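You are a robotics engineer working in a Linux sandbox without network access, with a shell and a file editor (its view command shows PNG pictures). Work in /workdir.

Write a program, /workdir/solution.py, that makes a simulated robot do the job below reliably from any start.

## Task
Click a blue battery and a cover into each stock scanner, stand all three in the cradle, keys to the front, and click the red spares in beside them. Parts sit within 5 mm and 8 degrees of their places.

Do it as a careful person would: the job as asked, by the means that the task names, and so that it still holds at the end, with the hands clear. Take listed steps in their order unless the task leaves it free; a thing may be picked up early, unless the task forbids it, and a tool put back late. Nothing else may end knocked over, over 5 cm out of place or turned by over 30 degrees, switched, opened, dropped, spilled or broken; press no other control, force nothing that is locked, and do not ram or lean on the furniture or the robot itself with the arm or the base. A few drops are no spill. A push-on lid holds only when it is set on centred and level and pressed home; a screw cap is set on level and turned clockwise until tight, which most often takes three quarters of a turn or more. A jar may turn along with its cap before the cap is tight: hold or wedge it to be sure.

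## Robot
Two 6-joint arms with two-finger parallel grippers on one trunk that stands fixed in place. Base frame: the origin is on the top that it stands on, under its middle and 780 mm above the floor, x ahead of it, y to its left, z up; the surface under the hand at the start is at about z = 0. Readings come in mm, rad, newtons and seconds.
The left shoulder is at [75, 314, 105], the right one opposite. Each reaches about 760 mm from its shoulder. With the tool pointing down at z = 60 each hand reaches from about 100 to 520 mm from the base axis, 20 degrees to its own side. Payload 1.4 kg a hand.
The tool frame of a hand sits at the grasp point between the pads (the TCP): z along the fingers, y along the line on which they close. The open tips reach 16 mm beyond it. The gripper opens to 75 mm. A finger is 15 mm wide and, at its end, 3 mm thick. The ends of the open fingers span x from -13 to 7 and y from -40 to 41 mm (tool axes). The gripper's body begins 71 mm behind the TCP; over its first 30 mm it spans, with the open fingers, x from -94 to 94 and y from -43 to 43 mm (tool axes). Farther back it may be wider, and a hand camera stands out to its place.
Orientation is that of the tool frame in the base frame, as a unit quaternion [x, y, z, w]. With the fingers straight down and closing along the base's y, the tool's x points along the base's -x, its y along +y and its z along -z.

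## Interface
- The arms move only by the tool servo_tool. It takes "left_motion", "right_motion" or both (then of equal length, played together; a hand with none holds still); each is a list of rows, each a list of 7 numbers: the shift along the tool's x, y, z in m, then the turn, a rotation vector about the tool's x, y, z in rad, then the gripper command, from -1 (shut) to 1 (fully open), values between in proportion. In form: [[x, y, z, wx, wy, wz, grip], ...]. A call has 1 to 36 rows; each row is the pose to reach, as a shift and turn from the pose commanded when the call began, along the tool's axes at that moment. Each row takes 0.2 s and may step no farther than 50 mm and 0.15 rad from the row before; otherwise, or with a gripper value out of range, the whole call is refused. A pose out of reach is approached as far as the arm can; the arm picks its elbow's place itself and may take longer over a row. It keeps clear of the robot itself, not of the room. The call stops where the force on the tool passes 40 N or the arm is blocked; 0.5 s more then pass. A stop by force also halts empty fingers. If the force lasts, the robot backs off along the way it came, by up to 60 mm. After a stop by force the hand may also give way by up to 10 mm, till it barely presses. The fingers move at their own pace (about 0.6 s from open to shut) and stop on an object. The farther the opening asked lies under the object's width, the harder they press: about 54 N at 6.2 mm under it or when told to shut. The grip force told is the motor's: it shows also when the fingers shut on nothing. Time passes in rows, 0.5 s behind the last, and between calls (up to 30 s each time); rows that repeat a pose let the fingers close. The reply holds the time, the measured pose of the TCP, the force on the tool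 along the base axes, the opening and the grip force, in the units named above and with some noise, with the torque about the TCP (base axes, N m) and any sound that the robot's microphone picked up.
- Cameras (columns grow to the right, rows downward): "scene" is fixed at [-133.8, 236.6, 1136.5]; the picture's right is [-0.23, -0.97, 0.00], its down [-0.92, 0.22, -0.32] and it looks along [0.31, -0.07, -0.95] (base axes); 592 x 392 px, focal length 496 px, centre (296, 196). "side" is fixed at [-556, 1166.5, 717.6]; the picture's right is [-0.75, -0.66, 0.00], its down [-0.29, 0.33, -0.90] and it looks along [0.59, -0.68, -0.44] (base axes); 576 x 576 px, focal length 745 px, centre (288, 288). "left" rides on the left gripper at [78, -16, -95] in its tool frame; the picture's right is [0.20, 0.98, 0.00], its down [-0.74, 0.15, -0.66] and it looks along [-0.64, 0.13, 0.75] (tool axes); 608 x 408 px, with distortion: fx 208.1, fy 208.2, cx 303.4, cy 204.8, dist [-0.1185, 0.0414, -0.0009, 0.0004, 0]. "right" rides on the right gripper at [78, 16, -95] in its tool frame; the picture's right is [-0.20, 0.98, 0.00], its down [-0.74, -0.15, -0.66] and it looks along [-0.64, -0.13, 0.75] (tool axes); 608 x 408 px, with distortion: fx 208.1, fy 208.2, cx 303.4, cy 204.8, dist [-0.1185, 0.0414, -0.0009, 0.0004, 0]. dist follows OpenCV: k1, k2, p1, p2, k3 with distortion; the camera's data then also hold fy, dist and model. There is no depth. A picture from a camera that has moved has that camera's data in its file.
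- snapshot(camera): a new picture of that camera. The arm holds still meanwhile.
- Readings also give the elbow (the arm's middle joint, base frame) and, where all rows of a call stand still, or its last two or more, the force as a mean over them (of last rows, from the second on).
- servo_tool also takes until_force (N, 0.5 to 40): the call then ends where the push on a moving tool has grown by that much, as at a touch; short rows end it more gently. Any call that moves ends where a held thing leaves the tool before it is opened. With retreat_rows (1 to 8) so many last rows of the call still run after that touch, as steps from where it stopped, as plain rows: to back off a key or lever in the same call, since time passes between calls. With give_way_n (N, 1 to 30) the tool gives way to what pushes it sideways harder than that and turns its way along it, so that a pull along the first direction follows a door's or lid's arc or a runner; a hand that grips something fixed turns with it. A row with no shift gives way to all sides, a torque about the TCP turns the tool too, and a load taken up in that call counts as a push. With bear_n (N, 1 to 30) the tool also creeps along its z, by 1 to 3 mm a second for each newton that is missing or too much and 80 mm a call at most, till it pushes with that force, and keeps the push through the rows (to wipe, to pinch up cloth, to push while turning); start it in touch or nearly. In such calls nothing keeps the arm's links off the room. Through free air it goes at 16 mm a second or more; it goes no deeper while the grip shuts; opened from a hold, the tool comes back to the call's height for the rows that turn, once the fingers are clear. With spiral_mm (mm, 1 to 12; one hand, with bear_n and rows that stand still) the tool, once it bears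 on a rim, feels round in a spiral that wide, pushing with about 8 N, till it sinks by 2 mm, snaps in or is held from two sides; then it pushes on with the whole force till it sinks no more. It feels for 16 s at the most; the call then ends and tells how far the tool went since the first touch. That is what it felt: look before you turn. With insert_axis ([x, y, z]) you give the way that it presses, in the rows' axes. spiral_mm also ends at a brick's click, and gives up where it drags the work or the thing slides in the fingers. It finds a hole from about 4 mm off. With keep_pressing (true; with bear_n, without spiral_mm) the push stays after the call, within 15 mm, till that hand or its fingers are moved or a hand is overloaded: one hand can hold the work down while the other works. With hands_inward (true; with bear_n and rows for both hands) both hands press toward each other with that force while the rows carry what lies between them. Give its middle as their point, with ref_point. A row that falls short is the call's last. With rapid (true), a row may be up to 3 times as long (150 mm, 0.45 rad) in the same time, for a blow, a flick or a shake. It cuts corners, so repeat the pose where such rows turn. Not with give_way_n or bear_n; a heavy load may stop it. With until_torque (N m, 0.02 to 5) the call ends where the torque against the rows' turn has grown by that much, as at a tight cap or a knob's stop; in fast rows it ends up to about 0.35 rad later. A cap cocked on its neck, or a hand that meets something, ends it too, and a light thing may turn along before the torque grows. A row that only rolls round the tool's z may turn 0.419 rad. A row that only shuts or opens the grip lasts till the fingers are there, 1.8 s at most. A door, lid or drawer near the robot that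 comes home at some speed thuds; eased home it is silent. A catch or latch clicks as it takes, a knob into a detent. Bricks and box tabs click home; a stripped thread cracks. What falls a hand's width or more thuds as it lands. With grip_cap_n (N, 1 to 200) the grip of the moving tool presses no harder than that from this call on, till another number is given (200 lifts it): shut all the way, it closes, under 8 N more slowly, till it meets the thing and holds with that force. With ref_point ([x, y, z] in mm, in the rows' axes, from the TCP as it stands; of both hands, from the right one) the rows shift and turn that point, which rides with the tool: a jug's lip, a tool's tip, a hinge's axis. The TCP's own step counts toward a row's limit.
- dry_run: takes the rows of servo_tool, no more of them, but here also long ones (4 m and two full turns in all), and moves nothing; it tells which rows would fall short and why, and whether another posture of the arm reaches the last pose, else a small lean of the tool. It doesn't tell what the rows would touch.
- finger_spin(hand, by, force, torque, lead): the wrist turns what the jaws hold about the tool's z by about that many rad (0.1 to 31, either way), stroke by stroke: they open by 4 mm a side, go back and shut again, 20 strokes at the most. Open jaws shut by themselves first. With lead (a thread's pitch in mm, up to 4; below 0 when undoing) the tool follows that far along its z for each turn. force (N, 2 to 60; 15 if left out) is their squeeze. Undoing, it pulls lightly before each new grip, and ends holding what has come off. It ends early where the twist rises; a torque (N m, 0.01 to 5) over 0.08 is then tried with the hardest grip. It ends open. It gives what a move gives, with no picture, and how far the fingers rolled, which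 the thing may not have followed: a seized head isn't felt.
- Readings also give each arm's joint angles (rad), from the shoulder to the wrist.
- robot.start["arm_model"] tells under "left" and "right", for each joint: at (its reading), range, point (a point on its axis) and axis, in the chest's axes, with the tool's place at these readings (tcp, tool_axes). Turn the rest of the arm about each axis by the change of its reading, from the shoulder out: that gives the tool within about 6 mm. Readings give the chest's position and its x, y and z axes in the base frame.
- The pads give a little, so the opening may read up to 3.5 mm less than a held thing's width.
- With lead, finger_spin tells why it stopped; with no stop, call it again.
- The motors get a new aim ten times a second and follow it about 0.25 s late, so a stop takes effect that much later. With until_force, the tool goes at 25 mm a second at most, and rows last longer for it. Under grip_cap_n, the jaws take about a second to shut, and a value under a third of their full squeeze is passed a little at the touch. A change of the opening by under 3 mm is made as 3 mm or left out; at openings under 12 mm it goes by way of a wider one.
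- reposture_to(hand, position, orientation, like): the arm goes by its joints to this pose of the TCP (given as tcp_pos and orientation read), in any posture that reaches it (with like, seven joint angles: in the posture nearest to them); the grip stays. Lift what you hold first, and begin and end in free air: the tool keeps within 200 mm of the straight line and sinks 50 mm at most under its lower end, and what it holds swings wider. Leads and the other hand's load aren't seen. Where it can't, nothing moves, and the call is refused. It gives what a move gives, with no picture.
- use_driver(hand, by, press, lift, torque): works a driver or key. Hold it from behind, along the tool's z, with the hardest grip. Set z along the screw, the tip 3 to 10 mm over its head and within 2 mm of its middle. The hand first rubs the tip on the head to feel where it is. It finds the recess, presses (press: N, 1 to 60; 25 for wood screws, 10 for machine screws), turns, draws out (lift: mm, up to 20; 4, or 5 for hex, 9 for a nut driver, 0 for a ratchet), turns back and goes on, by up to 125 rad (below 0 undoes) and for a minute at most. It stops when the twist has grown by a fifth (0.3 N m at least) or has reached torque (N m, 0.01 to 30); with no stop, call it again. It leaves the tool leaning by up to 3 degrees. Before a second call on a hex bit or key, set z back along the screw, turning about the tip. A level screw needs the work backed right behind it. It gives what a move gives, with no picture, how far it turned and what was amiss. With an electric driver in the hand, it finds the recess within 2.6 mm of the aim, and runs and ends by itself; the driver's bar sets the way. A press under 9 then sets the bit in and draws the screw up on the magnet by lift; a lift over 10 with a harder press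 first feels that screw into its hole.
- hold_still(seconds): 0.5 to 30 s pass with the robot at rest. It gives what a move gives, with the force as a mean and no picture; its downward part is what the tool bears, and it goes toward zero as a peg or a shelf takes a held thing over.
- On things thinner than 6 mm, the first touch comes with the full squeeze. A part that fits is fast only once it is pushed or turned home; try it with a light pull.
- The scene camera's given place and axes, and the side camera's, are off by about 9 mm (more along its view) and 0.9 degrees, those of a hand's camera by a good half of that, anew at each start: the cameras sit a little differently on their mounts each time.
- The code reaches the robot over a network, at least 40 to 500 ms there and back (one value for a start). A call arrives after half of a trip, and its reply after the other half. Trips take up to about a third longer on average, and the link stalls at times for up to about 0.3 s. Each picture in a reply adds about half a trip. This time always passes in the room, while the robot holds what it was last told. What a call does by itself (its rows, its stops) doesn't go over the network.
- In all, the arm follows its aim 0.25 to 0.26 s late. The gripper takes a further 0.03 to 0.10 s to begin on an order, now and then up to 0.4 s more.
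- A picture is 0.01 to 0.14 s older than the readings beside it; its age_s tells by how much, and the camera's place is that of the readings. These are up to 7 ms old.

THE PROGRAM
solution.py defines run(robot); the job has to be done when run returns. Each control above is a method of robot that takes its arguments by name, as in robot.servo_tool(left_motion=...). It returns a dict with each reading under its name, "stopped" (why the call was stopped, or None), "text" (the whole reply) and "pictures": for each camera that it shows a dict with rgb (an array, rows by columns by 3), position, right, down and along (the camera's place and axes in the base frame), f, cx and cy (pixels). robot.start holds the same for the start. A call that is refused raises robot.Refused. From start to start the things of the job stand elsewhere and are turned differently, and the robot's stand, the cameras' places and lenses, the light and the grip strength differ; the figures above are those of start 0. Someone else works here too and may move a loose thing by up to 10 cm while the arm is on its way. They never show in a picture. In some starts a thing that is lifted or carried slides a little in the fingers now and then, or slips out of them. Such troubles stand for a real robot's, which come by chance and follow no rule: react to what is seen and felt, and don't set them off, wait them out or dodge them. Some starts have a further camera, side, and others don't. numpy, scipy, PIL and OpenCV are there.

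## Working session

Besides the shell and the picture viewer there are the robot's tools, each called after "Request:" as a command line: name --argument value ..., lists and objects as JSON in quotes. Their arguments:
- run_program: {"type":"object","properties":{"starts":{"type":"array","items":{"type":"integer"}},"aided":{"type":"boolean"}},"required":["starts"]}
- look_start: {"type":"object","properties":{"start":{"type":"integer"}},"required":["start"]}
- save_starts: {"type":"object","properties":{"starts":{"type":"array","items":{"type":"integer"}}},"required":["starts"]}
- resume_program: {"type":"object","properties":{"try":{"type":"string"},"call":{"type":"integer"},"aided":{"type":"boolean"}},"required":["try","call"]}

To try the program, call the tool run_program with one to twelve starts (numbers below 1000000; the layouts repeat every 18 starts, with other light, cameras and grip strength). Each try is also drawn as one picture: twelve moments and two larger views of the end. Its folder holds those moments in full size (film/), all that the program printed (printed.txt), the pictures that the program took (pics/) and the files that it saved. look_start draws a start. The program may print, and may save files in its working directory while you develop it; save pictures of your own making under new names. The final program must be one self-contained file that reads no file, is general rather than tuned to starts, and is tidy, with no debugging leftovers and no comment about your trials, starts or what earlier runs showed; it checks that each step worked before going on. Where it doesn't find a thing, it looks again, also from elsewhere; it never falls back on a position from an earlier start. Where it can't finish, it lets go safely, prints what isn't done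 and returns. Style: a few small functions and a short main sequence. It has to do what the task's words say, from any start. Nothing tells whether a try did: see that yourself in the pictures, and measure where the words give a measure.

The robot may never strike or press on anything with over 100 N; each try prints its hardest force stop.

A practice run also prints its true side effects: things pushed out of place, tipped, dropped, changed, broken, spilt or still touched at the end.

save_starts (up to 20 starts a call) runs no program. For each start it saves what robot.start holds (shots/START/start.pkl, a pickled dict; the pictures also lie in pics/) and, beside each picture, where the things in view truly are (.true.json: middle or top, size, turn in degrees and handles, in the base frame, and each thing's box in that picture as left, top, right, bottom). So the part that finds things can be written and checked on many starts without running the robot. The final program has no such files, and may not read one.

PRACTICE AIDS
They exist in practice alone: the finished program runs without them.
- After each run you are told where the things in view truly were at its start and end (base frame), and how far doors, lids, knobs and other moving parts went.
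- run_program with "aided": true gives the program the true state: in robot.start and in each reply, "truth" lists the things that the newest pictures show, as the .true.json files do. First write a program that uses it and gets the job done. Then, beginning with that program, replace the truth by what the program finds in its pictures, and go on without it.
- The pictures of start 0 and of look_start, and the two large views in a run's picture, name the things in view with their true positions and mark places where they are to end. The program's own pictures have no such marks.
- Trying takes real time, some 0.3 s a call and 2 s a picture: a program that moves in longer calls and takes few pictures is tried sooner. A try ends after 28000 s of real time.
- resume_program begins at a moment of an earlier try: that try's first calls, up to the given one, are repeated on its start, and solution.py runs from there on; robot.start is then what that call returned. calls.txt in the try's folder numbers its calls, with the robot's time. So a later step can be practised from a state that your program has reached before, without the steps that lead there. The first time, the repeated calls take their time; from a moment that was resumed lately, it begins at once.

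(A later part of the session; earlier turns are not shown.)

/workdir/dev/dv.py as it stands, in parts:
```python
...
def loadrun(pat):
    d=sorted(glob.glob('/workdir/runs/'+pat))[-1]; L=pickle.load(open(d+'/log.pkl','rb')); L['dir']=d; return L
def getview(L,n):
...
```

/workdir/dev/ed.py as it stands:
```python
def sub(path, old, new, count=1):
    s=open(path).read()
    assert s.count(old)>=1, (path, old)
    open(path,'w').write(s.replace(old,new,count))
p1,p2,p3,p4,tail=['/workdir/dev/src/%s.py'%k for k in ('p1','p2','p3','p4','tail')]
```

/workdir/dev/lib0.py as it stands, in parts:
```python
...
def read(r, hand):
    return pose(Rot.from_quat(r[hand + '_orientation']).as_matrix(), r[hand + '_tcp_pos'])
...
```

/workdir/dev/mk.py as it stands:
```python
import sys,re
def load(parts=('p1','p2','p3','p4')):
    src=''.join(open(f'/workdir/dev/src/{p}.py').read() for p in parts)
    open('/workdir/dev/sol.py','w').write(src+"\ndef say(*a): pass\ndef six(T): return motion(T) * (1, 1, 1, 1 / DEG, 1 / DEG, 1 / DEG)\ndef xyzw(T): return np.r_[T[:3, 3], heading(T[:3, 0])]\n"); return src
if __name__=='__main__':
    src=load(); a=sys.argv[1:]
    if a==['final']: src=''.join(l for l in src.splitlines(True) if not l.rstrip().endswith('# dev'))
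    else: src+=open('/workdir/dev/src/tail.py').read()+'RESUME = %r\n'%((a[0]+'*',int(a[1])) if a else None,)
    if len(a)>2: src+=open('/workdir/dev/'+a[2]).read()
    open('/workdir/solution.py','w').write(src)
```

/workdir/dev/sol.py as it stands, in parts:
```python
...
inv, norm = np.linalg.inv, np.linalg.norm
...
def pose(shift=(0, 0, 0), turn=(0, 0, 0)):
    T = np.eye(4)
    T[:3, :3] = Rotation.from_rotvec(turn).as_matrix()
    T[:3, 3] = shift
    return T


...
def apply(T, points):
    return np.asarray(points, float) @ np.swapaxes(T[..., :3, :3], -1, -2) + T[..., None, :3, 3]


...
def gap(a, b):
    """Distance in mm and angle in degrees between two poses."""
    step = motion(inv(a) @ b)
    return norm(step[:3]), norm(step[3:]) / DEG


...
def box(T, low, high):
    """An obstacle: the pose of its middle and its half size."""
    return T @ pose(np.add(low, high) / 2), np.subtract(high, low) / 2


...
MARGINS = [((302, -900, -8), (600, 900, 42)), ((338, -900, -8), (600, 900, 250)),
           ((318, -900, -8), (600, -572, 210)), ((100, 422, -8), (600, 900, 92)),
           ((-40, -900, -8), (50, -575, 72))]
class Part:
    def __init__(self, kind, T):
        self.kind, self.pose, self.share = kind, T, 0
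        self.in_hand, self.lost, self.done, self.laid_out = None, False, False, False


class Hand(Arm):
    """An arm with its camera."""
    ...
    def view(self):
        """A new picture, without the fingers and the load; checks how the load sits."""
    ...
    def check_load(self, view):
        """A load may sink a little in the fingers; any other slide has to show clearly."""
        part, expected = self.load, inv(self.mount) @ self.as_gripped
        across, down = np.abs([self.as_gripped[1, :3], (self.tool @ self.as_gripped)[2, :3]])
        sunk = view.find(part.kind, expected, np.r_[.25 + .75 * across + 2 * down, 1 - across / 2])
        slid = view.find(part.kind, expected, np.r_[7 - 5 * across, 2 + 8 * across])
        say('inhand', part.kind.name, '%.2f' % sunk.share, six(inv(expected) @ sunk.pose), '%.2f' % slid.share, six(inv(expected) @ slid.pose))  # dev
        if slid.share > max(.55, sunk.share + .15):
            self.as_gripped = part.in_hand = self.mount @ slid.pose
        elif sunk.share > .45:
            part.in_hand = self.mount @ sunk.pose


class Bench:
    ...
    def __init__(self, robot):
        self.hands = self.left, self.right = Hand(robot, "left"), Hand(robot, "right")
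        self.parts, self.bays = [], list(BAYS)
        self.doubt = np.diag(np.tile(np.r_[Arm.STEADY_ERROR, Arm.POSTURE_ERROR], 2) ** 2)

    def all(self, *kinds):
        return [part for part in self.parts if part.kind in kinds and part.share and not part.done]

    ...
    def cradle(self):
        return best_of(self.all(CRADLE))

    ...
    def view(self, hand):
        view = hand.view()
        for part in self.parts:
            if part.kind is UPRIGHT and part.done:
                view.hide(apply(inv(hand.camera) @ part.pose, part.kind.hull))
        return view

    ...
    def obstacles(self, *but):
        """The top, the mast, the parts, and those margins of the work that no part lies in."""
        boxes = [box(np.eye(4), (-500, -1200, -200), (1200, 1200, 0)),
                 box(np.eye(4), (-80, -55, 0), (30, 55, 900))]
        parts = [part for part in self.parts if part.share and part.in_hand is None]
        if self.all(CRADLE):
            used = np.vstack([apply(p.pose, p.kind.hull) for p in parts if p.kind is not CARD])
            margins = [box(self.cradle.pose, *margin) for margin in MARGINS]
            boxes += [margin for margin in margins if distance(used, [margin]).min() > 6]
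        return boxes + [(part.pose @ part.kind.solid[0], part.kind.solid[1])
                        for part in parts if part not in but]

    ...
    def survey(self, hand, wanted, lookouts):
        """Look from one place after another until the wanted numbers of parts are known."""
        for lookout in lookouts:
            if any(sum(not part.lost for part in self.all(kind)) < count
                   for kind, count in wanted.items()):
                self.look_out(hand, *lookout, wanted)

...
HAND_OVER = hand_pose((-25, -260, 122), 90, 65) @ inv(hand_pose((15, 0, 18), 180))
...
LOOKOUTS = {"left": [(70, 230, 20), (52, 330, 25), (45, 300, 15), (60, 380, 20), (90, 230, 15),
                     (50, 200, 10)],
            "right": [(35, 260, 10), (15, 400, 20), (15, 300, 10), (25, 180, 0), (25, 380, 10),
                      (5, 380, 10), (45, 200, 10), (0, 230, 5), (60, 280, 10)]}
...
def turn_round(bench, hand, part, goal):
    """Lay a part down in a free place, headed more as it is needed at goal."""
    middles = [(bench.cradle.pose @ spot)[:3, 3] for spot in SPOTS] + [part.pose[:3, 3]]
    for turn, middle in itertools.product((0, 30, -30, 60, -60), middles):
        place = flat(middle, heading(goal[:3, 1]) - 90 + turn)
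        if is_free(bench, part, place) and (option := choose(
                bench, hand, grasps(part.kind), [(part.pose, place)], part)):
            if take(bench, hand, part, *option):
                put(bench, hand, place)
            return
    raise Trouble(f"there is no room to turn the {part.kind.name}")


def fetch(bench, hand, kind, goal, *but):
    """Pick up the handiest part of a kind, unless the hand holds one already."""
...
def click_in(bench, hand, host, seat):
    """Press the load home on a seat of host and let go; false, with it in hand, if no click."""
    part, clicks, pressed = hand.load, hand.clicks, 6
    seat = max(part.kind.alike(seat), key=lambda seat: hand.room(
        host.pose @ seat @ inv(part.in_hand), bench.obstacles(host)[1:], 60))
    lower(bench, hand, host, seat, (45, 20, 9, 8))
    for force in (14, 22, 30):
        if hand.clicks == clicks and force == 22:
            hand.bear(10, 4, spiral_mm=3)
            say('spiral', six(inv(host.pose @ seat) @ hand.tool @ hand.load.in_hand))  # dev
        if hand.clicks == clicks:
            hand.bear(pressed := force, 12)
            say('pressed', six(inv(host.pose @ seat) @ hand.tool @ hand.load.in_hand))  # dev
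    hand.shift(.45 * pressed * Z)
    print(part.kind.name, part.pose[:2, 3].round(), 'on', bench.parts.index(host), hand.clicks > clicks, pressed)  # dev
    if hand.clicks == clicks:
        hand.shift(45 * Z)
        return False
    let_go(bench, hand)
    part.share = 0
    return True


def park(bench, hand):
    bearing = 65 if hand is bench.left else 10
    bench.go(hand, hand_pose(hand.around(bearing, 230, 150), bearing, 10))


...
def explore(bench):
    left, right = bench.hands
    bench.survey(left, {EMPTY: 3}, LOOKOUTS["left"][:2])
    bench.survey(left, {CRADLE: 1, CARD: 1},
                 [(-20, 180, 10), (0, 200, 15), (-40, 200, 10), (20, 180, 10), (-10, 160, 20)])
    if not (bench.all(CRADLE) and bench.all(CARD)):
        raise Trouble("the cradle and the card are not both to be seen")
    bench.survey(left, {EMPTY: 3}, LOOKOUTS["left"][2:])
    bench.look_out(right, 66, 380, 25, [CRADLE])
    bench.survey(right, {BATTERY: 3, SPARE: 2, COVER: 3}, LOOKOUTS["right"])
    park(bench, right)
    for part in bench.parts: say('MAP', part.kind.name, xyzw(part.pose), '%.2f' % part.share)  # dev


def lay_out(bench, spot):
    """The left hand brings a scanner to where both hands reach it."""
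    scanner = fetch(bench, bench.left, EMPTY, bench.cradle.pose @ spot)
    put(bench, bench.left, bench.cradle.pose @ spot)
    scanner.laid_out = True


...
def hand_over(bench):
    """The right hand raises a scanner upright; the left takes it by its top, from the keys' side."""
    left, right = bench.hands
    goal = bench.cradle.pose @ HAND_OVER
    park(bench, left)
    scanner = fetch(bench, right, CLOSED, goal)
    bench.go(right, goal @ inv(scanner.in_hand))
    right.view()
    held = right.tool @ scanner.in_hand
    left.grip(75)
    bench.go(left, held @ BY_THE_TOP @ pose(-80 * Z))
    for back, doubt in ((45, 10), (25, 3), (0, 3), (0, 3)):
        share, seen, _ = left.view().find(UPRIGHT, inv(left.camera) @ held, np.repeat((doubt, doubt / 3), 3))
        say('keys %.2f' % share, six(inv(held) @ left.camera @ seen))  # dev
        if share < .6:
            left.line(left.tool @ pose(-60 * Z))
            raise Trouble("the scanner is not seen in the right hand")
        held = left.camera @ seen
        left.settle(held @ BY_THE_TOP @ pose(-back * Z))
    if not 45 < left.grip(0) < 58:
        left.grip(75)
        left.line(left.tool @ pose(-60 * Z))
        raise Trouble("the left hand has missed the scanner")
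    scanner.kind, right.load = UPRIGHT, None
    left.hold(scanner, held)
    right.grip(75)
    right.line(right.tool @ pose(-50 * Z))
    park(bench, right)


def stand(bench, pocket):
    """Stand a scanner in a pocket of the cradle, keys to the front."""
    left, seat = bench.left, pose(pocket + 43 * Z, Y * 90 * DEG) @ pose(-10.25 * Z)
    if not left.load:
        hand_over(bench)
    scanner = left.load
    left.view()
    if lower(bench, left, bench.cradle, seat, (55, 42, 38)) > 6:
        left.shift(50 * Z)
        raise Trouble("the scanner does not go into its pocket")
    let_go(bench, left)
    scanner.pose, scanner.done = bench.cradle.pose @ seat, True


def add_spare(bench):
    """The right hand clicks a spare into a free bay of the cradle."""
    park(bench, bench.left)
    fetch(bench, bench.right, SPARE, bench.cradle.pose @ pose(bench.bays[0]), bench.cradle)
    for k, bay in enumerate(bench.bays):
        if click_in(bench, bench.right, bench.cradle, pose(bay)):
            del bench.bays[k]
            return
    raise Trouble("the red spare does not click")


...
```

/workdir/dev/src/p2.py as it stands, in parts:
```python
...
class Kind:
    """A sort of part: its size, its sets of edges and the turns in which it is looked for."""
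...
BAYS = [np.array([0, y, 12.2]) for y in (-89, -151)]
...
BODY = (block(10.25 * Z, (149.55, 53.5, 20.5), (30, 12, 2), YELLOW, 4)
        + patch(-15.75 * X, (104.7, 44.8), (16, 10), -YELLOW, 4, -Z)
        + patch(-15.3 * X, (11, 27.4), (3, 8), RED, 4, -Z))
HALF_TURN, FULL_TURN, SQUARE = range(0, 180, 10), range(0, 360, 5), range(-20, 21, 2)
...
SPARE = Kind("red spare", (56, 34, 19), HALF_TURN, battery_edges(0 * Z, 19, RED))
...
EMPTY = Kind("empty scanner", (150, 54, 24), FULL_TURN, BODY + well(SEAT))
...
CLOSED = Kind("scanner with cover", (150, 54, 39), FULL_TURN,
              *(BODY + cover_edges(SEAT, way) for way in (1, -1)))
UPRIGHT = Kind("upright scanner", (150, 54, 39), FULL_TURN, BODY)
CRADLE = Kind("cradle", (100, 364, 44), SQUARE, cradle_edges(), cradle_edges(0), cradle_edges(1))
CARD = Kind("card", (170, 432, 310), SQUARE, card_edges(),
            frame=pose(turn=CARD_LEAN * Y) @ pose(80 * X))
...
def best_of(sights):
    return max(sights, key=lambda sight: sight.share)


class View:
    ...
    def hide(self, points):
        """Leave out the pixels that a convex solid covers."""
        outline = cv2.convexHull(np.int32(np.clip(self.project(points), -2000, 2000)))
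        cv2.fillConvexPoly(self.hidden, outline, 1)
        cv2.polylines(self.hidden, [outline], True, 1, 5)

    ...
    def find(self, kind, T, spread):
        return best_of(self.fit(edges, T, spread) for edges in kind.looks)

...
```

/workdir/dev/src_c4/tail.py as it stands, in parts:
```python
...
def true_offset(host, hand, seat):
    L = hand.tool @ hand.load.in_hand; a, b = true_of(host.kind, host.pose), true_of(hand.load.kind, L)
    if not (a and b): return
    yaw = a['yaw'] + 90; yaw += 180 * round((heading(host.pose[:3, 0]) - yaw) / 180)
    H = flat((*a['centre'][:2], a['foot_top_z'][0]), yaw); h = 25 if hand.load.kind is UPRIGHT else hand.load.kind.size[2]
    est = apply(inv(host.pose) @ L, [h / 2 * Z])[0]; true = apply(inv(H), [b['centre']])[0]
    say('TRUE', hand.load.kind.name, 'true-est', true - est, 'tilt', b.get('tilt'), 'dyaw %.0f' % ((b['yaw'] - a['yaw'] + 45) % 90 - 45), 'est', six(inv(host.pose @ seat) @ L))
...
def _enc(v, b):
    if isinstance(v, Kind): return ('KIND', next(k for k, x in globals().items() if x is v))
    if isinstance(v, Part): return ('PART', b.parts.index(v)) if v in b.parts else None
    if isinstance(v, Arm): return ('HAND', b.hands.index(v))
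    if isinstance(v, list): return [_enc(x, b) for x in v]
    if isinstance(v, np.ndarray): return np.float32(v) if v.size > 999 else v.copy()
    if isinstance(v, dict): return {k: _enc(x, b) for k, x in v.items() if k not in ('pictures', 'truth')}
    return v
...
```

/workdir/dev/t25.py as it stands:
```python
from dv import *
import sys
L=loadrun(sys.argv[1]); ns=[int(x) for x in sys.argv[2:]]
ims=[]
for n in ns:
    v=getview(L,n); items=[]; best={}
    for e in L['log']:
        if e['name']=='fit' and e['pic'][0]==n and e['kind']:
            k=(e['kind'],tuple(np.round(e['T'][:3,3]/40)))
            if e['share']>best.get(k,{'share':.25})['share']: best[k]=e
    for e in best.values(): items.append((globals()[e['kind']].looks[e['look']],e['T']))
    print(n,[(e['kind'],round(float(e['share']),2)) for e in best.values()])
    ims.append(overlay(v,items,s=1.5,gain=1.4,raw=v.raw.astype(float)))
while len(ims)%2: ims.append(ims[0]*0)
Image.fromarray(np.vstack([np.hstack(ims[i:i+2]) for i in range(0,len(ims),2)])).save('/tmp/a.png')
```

```bash
cd /workdir/dev; cat > e.py <<'EOF'
from ed import *
sub(p2, 'UPRIGHT = Kind("upright scanner", (150, 54, 39), FULL_TURN, BODY)\n', '')
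sub(tail, "hand.load.kind is UPRIGHT", "hand.load.kind is CLOSED")
sub(p3, "self.in_hand, self.lost, self.done, self.laid_out = None, False, False, False", "self.in_hand, self.lost, self.laid_out = None, False, False")
sub(p3, "self.parts, self.bays = [], list(BAYS)", "self.parts, self.in_cradle, self.frame = [], [], None")
sub(p3, "if part.kind in kinds and part.share and not part.done]", "if part.kind in kinds and part.share]")
sub(p3, '''        for part in self.parts:
            if part.kind is UPRIGHT and part.done:
                view.hide(apply(inv(hand.camera) @ part.pose, part.kind.hull))
''', '''        for kind, seat in self.in_cradle:
            if kind is CLOSED:
                view.hide(apply(inv(hand.camera) @ self.cradle.pose @ seat, kind.hull))
''')
sub(p3, '''        if self.all(CRADLE):
            used = np.vstack([apply(p.pose, p.kind.hull) for p in parts if p.kind is not CARD])
            margins = [box(self.cradle.pose, *margin) for margin in MARGINS]
''', '''        parts += [Part(kind, self.cradle.pose @ seat) for kind, seat in self.in_cradle]
        if self.frame is not None:
            used = np.vstack([apply(p.pose, p.kind.hull) for p in parts if p.kind is not CARD])
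            margins = [box(self.frame, *margin) for margin in MARGINS]
''')
sub(p3, '''        slid = view.find(part.kind, expected, np.r_[7 - 5 * across, 2 + 8 * across])
''', '''        depths = (0,) if sunk.share > .75 else (0, 14, 28)
        slid = best_of(view.find(part.kind, inv(self.mount) @ pose(depth * Z) @ self.as_gripped,
                                 np.r_[7 - 5 * across, 2 + 8 * across]) for depth in depths)
''')
sub(p4, "(bench.cradle.pose @ spot)[:3, 3] for spot", "(bench.frame @ spot)[:3, 3] for spot")
sub(p4, "(45, 20, 9, 8))", "(80, 45, 20, 9, 8))")
sub(p4, '''    bench.survey(left, {EMPTY: 3}, LOOKOUTS["left"][2:])
''', '''    bench.frame = bench.cradle.pose
    bench.survey(left, {EMPTY: 3}, LOOKOUTS["left"][2:])
''')
sub(p4, '''    park(bench, right)
    for part in bench.parts: say''', '''    bench.frame = bench.cradle.pose
    park(bench, right)
    for part in bench.parts: say''')
sub(p4, "EMPTY, bench.cradle.pose @ spot)", "EMPTY, bench.frame @ spot)"); sub(p4, "bench.left, bench.cradle.pose @ spot)", "bench.left, bench.frame @ spot)")
sub(p4, "goal = bench.cradle.pose @ HAND_OVER", "goal = bench.frame @ HAND_OVER")
sub(p4, "find(UPRIGHT,", "find(CLOSED,")
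sub(p4, "scanner.kind, right.load = UPRIGHT, None", "right.load = None")
sub(p4, "    scanner.pose, scanner.done = bench.cradle.pose @ seat, True\n", "    scanner.share = 0\n    bench.in_cradle.append((CLOSED, seat))\n")
sub(p4, '''    fetch(bench, bench.right, SPARE, bench.cradle.pose @ pose(bench.bays[0]), bench.cradle)
    for k, bay in enumerate(bench.bays):
        if click_in(bench, bench.right, bench.cradle, pose(bay)):
            del bench.bays[k]
            return
''', '''    bays = [pose(bay) for bay in BAYS if all(gap(pose(bay), seat)[0] > 1 for _, seat in bench.in_cradle)]
    fetch(bench, bench.right, SPARE, bench.cradle.pose @ bays[0], bench.cradle)
    for bay in bays:
        if click_in(bench, bench.right, bench.cradle, bay):
            bench.in_cradle.append((SPARE, bay))
            return
''')
sub(tail, "    if isinstance(v, list): return [_enc(x, b) for x in v]\n", "    if isinstance(v, (list, tuple)): return [_enc(x, b) for x in v]\n")
EOF
python3 e.py; grep -n "inhand scanner with cover\|keys\|TROUBLE\|STEP" ../runs/022_start2/dev.txt | cut -c1-190 | sed -n 10,60p
```

```text
310:[340] STEP fit
333:[376] STEP stand
340:[387] inhand scanner with cover 0.52 [ 0.  -0.1 -0.7  0.3 -0.2  0.6] 0.52 [ 0.2 -0.1 -0.7  0.4 -0.4  0.6]
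341:[389] inhand scanner with cover 0.59 [-0.1 -0.2 -0.5  0.2  0.1  0.6] 0.59 [-0.2 -0.2 -0.5  0.3  0.1  0.6]
342:[391] inhand scanner with cover 0.36 [-0.2 -0.4 -0.6 -1.6 -0.2  0.4] 0.36 [-0.1 -0.5 -0.6 -1.8 -0.3  0.5]
343:[395] keys 0.84 [ 0.7  0.4 -1.6 -1.2 -0.6 -0.4]
344:[398] keys 0.88 [ 1.1  0.4  0.5 -0.1  0.2 -0. ]
345:[400] keys 0.84 [ 0.8  0.1  0.7  0.   0.3 -0. ]
346:[402] keys 0.87 [ 0.  -0.   0.3  0.1  0.1 -0.1]
358:[417] STEP stand
365:[428] inhand scanner with cover 0.76 [ 0.7  0.2  0.2  0.6 -0.3 -0.7] 0.77 [ 0.8  0.2  0.2  0.6 -0.5 -0.6]
366:[430] inhand scanner with cover 0.71 [ 0.7  0.1  0.2  0.5 -0.3 -0.6] 0.74 [ 0.8  0.1  0.2  0.5 -0.5 -0.6]
367:[432] inhand scanner with cover 0.62 [ 0.7  0.3  0.3  0.4 -0.4 -0.9] 0.61 [ 0.7  0.4  0.3  0.6 -0.6 -0.9]
368:[436] keys 0.95 [-0.9 -3.5  0.5 -0.7 -1.  -0.3]
369:[439] keys 0.96 [0.5 1.6 0.4 0.  0.1 0.3]
370:[441] keys 0.92 [ 1.3 -1.1  1.2  0.3  0.1 -0.2]
371:[444] keys 0.96 [ 0.2  0.1  0.3 -0.   0.1 -0.2]
374:[451] TROUBLE the upright scanner is not in the fingers
375:[453] STEP stand
382:[466] inhand scanner with cover 0.64 [ 0.1 -0.3  0.3  0.2  0.2 -0. ] 0.64 [ 0.1 -0.3  0.4  0.3  0.3 -0. ]
383:[468] inhand scanner with cover 0.26 [ 0.4  2.2 -1.  -1.6  0.3  0.6] 0.35 [ -3.6   0.6 -12.4   1.4  15.    0.6]
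384:[470] inhand scanner with cover 0.13 [ 1.2  2.5  1.3 -1.4 -0.2  0.5] 0.39 [ -1.2   1.  -13.3   1.8  19.2  -0.3]
385:[474] keys 0.98 [  0.   -2.7 -28.3  -0.6  -1.    0.3]
386:[476] keys 0.97 [-0.8  0.7 -0.8 -0.1  0.1 -0. ]
387:[479] keys 0.95 [ 0.7 -0.2  0.5 -0.   0.2 -0. ]
388:[484] keys 0.96 [ 0.2 -0.8  0.9 -0.   0.1 -0.1]
400:[499] STEP stand
404:[518] TROUBLE no scanner with cover is to be seen
405:[518] STEP stand
409:[537] TROUBLE no scanner with cover is to be seen
410:[537] STEP stand
414:[556] TROUBLE no scanner with cover is to be seen
415:[556] STEP stand
419:[575] TROUBLE no scanner with cover is to be seen
420:[575] STEP stand
424:[594] TROUBLE no scanner with cover is to be seen
425:[594] STEP clear_away
426:[595] STEP clear_away
```

```bash
cd /workdir/dev; cat > t36.py <<'EOF'
from dv import *
import sys
L=loadrun(sys.argv[1]); a,b=map(int,sys.argv[2:4])
for e in L['log']:
    if a<=e['n']<=b and e['name']=='servo_tool':
        h='left' if 'left_motion' in e['kw'] else 'right'; r=e['r']
        print(e['n'],h[0],len(e['kw'][h+'_motion']),'t %.0f'%r['time_s'],r[h+'_tcp_pos'],'w',r[h+'_width'],r[h+'_grip_force'],'F',r[h+'_ft_force'],r.get('heard') or '',(r['stopped'] or '')[:60])
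EOF
python3 t36.py 022_start2 443 470; python3 t25.py 022_start2 466 468 470 474
```

```text
443 l 2 t 815 [213.1, 43.4, 185.6] w 74.9 0.1 F [-0.5, 0.3, 0.2]  
445 l 2 t 816 [214.0, 42.7, 185.8] w 74.9 0.1 F [-0.9, 1.2, -1.0]  
446 l 1 t 818 [214.2, 43.0, 185.8] w 53.4 51.5 F [-0.2, -0.5, 0.3]  
447 r 1 t 819 [216.3, 16.2, 130.0] w 74.6 0.1 F [-0.2, 0.0, -0.1]  
448 r 5 t 821 [218.4, -28.0, 153.7] w 74.6 0.2 F [-1.0, -0.2, -0.5]  
449 r 30 t 828 [293.9, -256.9, 152.8] w 74.6 0.1 F [0.0, -0.3, -0.2]  
451 l 29 t 832 [277.9, 154.9, 222.5] w 0.0 38.0 F [1.6, -0.3, 0.0]  stopped in row 13 (left hand): the held thing left the tool;
452 l 1 t 833 [277.8, 155.0, 222.7] w 12.2 0.1 F [-1.2, -0.1, 0.0]  
453 l 5 t 835 [277.8, 155.0, 272.1] w 12.2 0.0 F [-0.9, 0.1, 0.2]  
454 l 36 t 844 [160.9, 509.5, 151.3] w 12.2 0.1 F [0.0, -0.8, -0.3]  
455 l 2 t 845 [160.5, 509.7, 151.3] w 12.2 0.0 F [-0.6, 0.2, 0.2]  
456 r 25 t 851 [120.2, -16.6, 63.4] w 74.6 0.0 F [0.0, 1.3, 0.5]  
457 r 1 t 852 [119.7, -16.2, 63.4] w 64.6 0.1 F [0.1, -1.2, 0.3]  
459 r 3 t 854 [120.1, -18.0, 44.9] w 64.6 0.0 F [0.3, 0.2, 1.1]  
460 r 2 t 855 [121.0, -17.6, 43.5] w 64.6 0.1 F [-0.4, 0.4, 0.2]  
462 r 2 t 857 [122.3, -18.3, 40.0] w 64.6 0.1 F [0.7, 0.2, -0.8]  
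463 r 3 t 859 [120.9, -17.6, 19.8] w 64.6 0.1 F [0.6, -0.1, 0.2]  
464 r 2 t 860 [121.1, -17.5, 19.3] w 64.6 0.1 F [-0.4, 1.5, 4.4]  
465 r 1 t 862 [121.9, -17.4, 19.2] w 53.8 52.1 F [-0.2, -1.2, 0.6]  
467 r 4 t 865 [121.6, -17.6, 52.5] w 46.7 49.9 F [0.6, 1.5, -2.0]  
469 r 22 t 871 [216.2, 13.6, 128.1] w 46.7 49.7 F [-0.5, 0.1, -1.9]  
466 [('CLOSED', 0.64)]
468 [('CLOSED', 0.26), ('CLOSED', 0.35)]
470 [('CLOSED', 0.39)]Traceback (most recent call last):
  File "/workdir/dev/t25.py", line 11, in <module>
    for e in best.values(): items.append((globals()[e['kind']].looks[e['look']],e['T']))
                                          ~~~~~~~~~^^^^^^^^^^^
KeyError: 'UPRIGHT'
```

View /tmp/a.png

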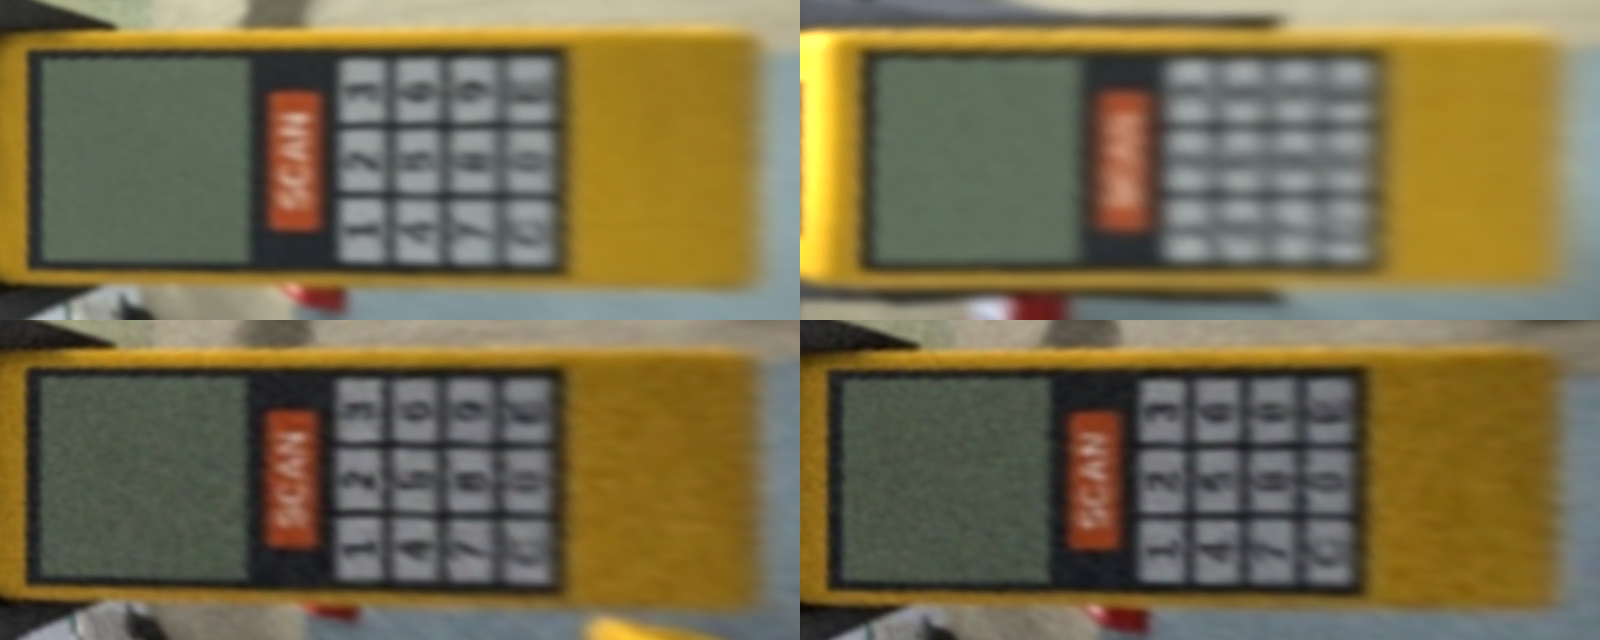

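```bash
cd /workdir/dev; sed -i 's/^KIND=/UPRIGHT=CLOSED\nKIND=/' dv.py; cat > t37.py <<'EOF'
from dv import *
import sys,sol
sol.say=lambda *a:print(*a)
L=loadrun(sys.argv[1])
for n in map(int,sys.argv[2:]):
    v=getview(L,n); st=L['states'][n-1]; h=st['hands'][v.side=='right']; p=st['parts'][h['load'][1]]
    o=types.SimpleNamespace(load=types.SimpleNamespace(kind=globals()[p['kind'][1]],in_hand=p['in_hand']),mount=v.mount,tool=v.tool,as_gripped=h['as_gripped'])
    t=time.time(); Hand.check_load(o,v); print(n,time.time()-t)
EOF
python3 t37.py 022_start2 466 468 470 391 406 409 412; python3 mk.py; python3 -c "import ast;ast.parse(open('/workdir/solution.py').read())"; python3 -m pyflakes sol.py 2>/dev/null | head
```

```text
inhand scanner with cover 0.64 [ 0.1  -0.33  0.33  0.24  0.24 -0.02] 0.64 [ 0.09 -0.3   0.35  0.31  0.3  -0.02]
466 1.0919103622436523
inhand scanner with cover 0.23 [ 0.61  2.3   1.13 -0.24  0.58  1.06] 0.79 [ -1.46  -0.14 -30.53   0.2    0.81   0.88]
468 0.986821174621582
inhand scanner with cover 0.13 [ 1.2   2.55  1.24 -1.44 -0.21  0.5 ] 0.76 [ -1.25  -0.23 -30.37   0.1    0.61   0.83]
470 0.9087977409362793
inhand scanner with cover 0.36 [-0.16 -0.43 -0.62 -1.57 -0.19  0.44] 0.44 [ 1.36 -0.98 -7.19 -0.13 -6.31  1.17]
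391 0.8147993087768555Traceback (most recent call last):
  File "/workdir/dev/t37.py", line 6, in <module>
    v=getview(L,n); st=L['states'][n-1]; h=st['hands'][v.side=='right']; p=st['parts'][h['load'][1]]
  File "/workdir/dev/dv.py", line 20, in getview
    e=next(e for e in L['log'] if e['n']==n and e['name']=='snapshot'); cam=e['kw']['camera']
StopIteration
```

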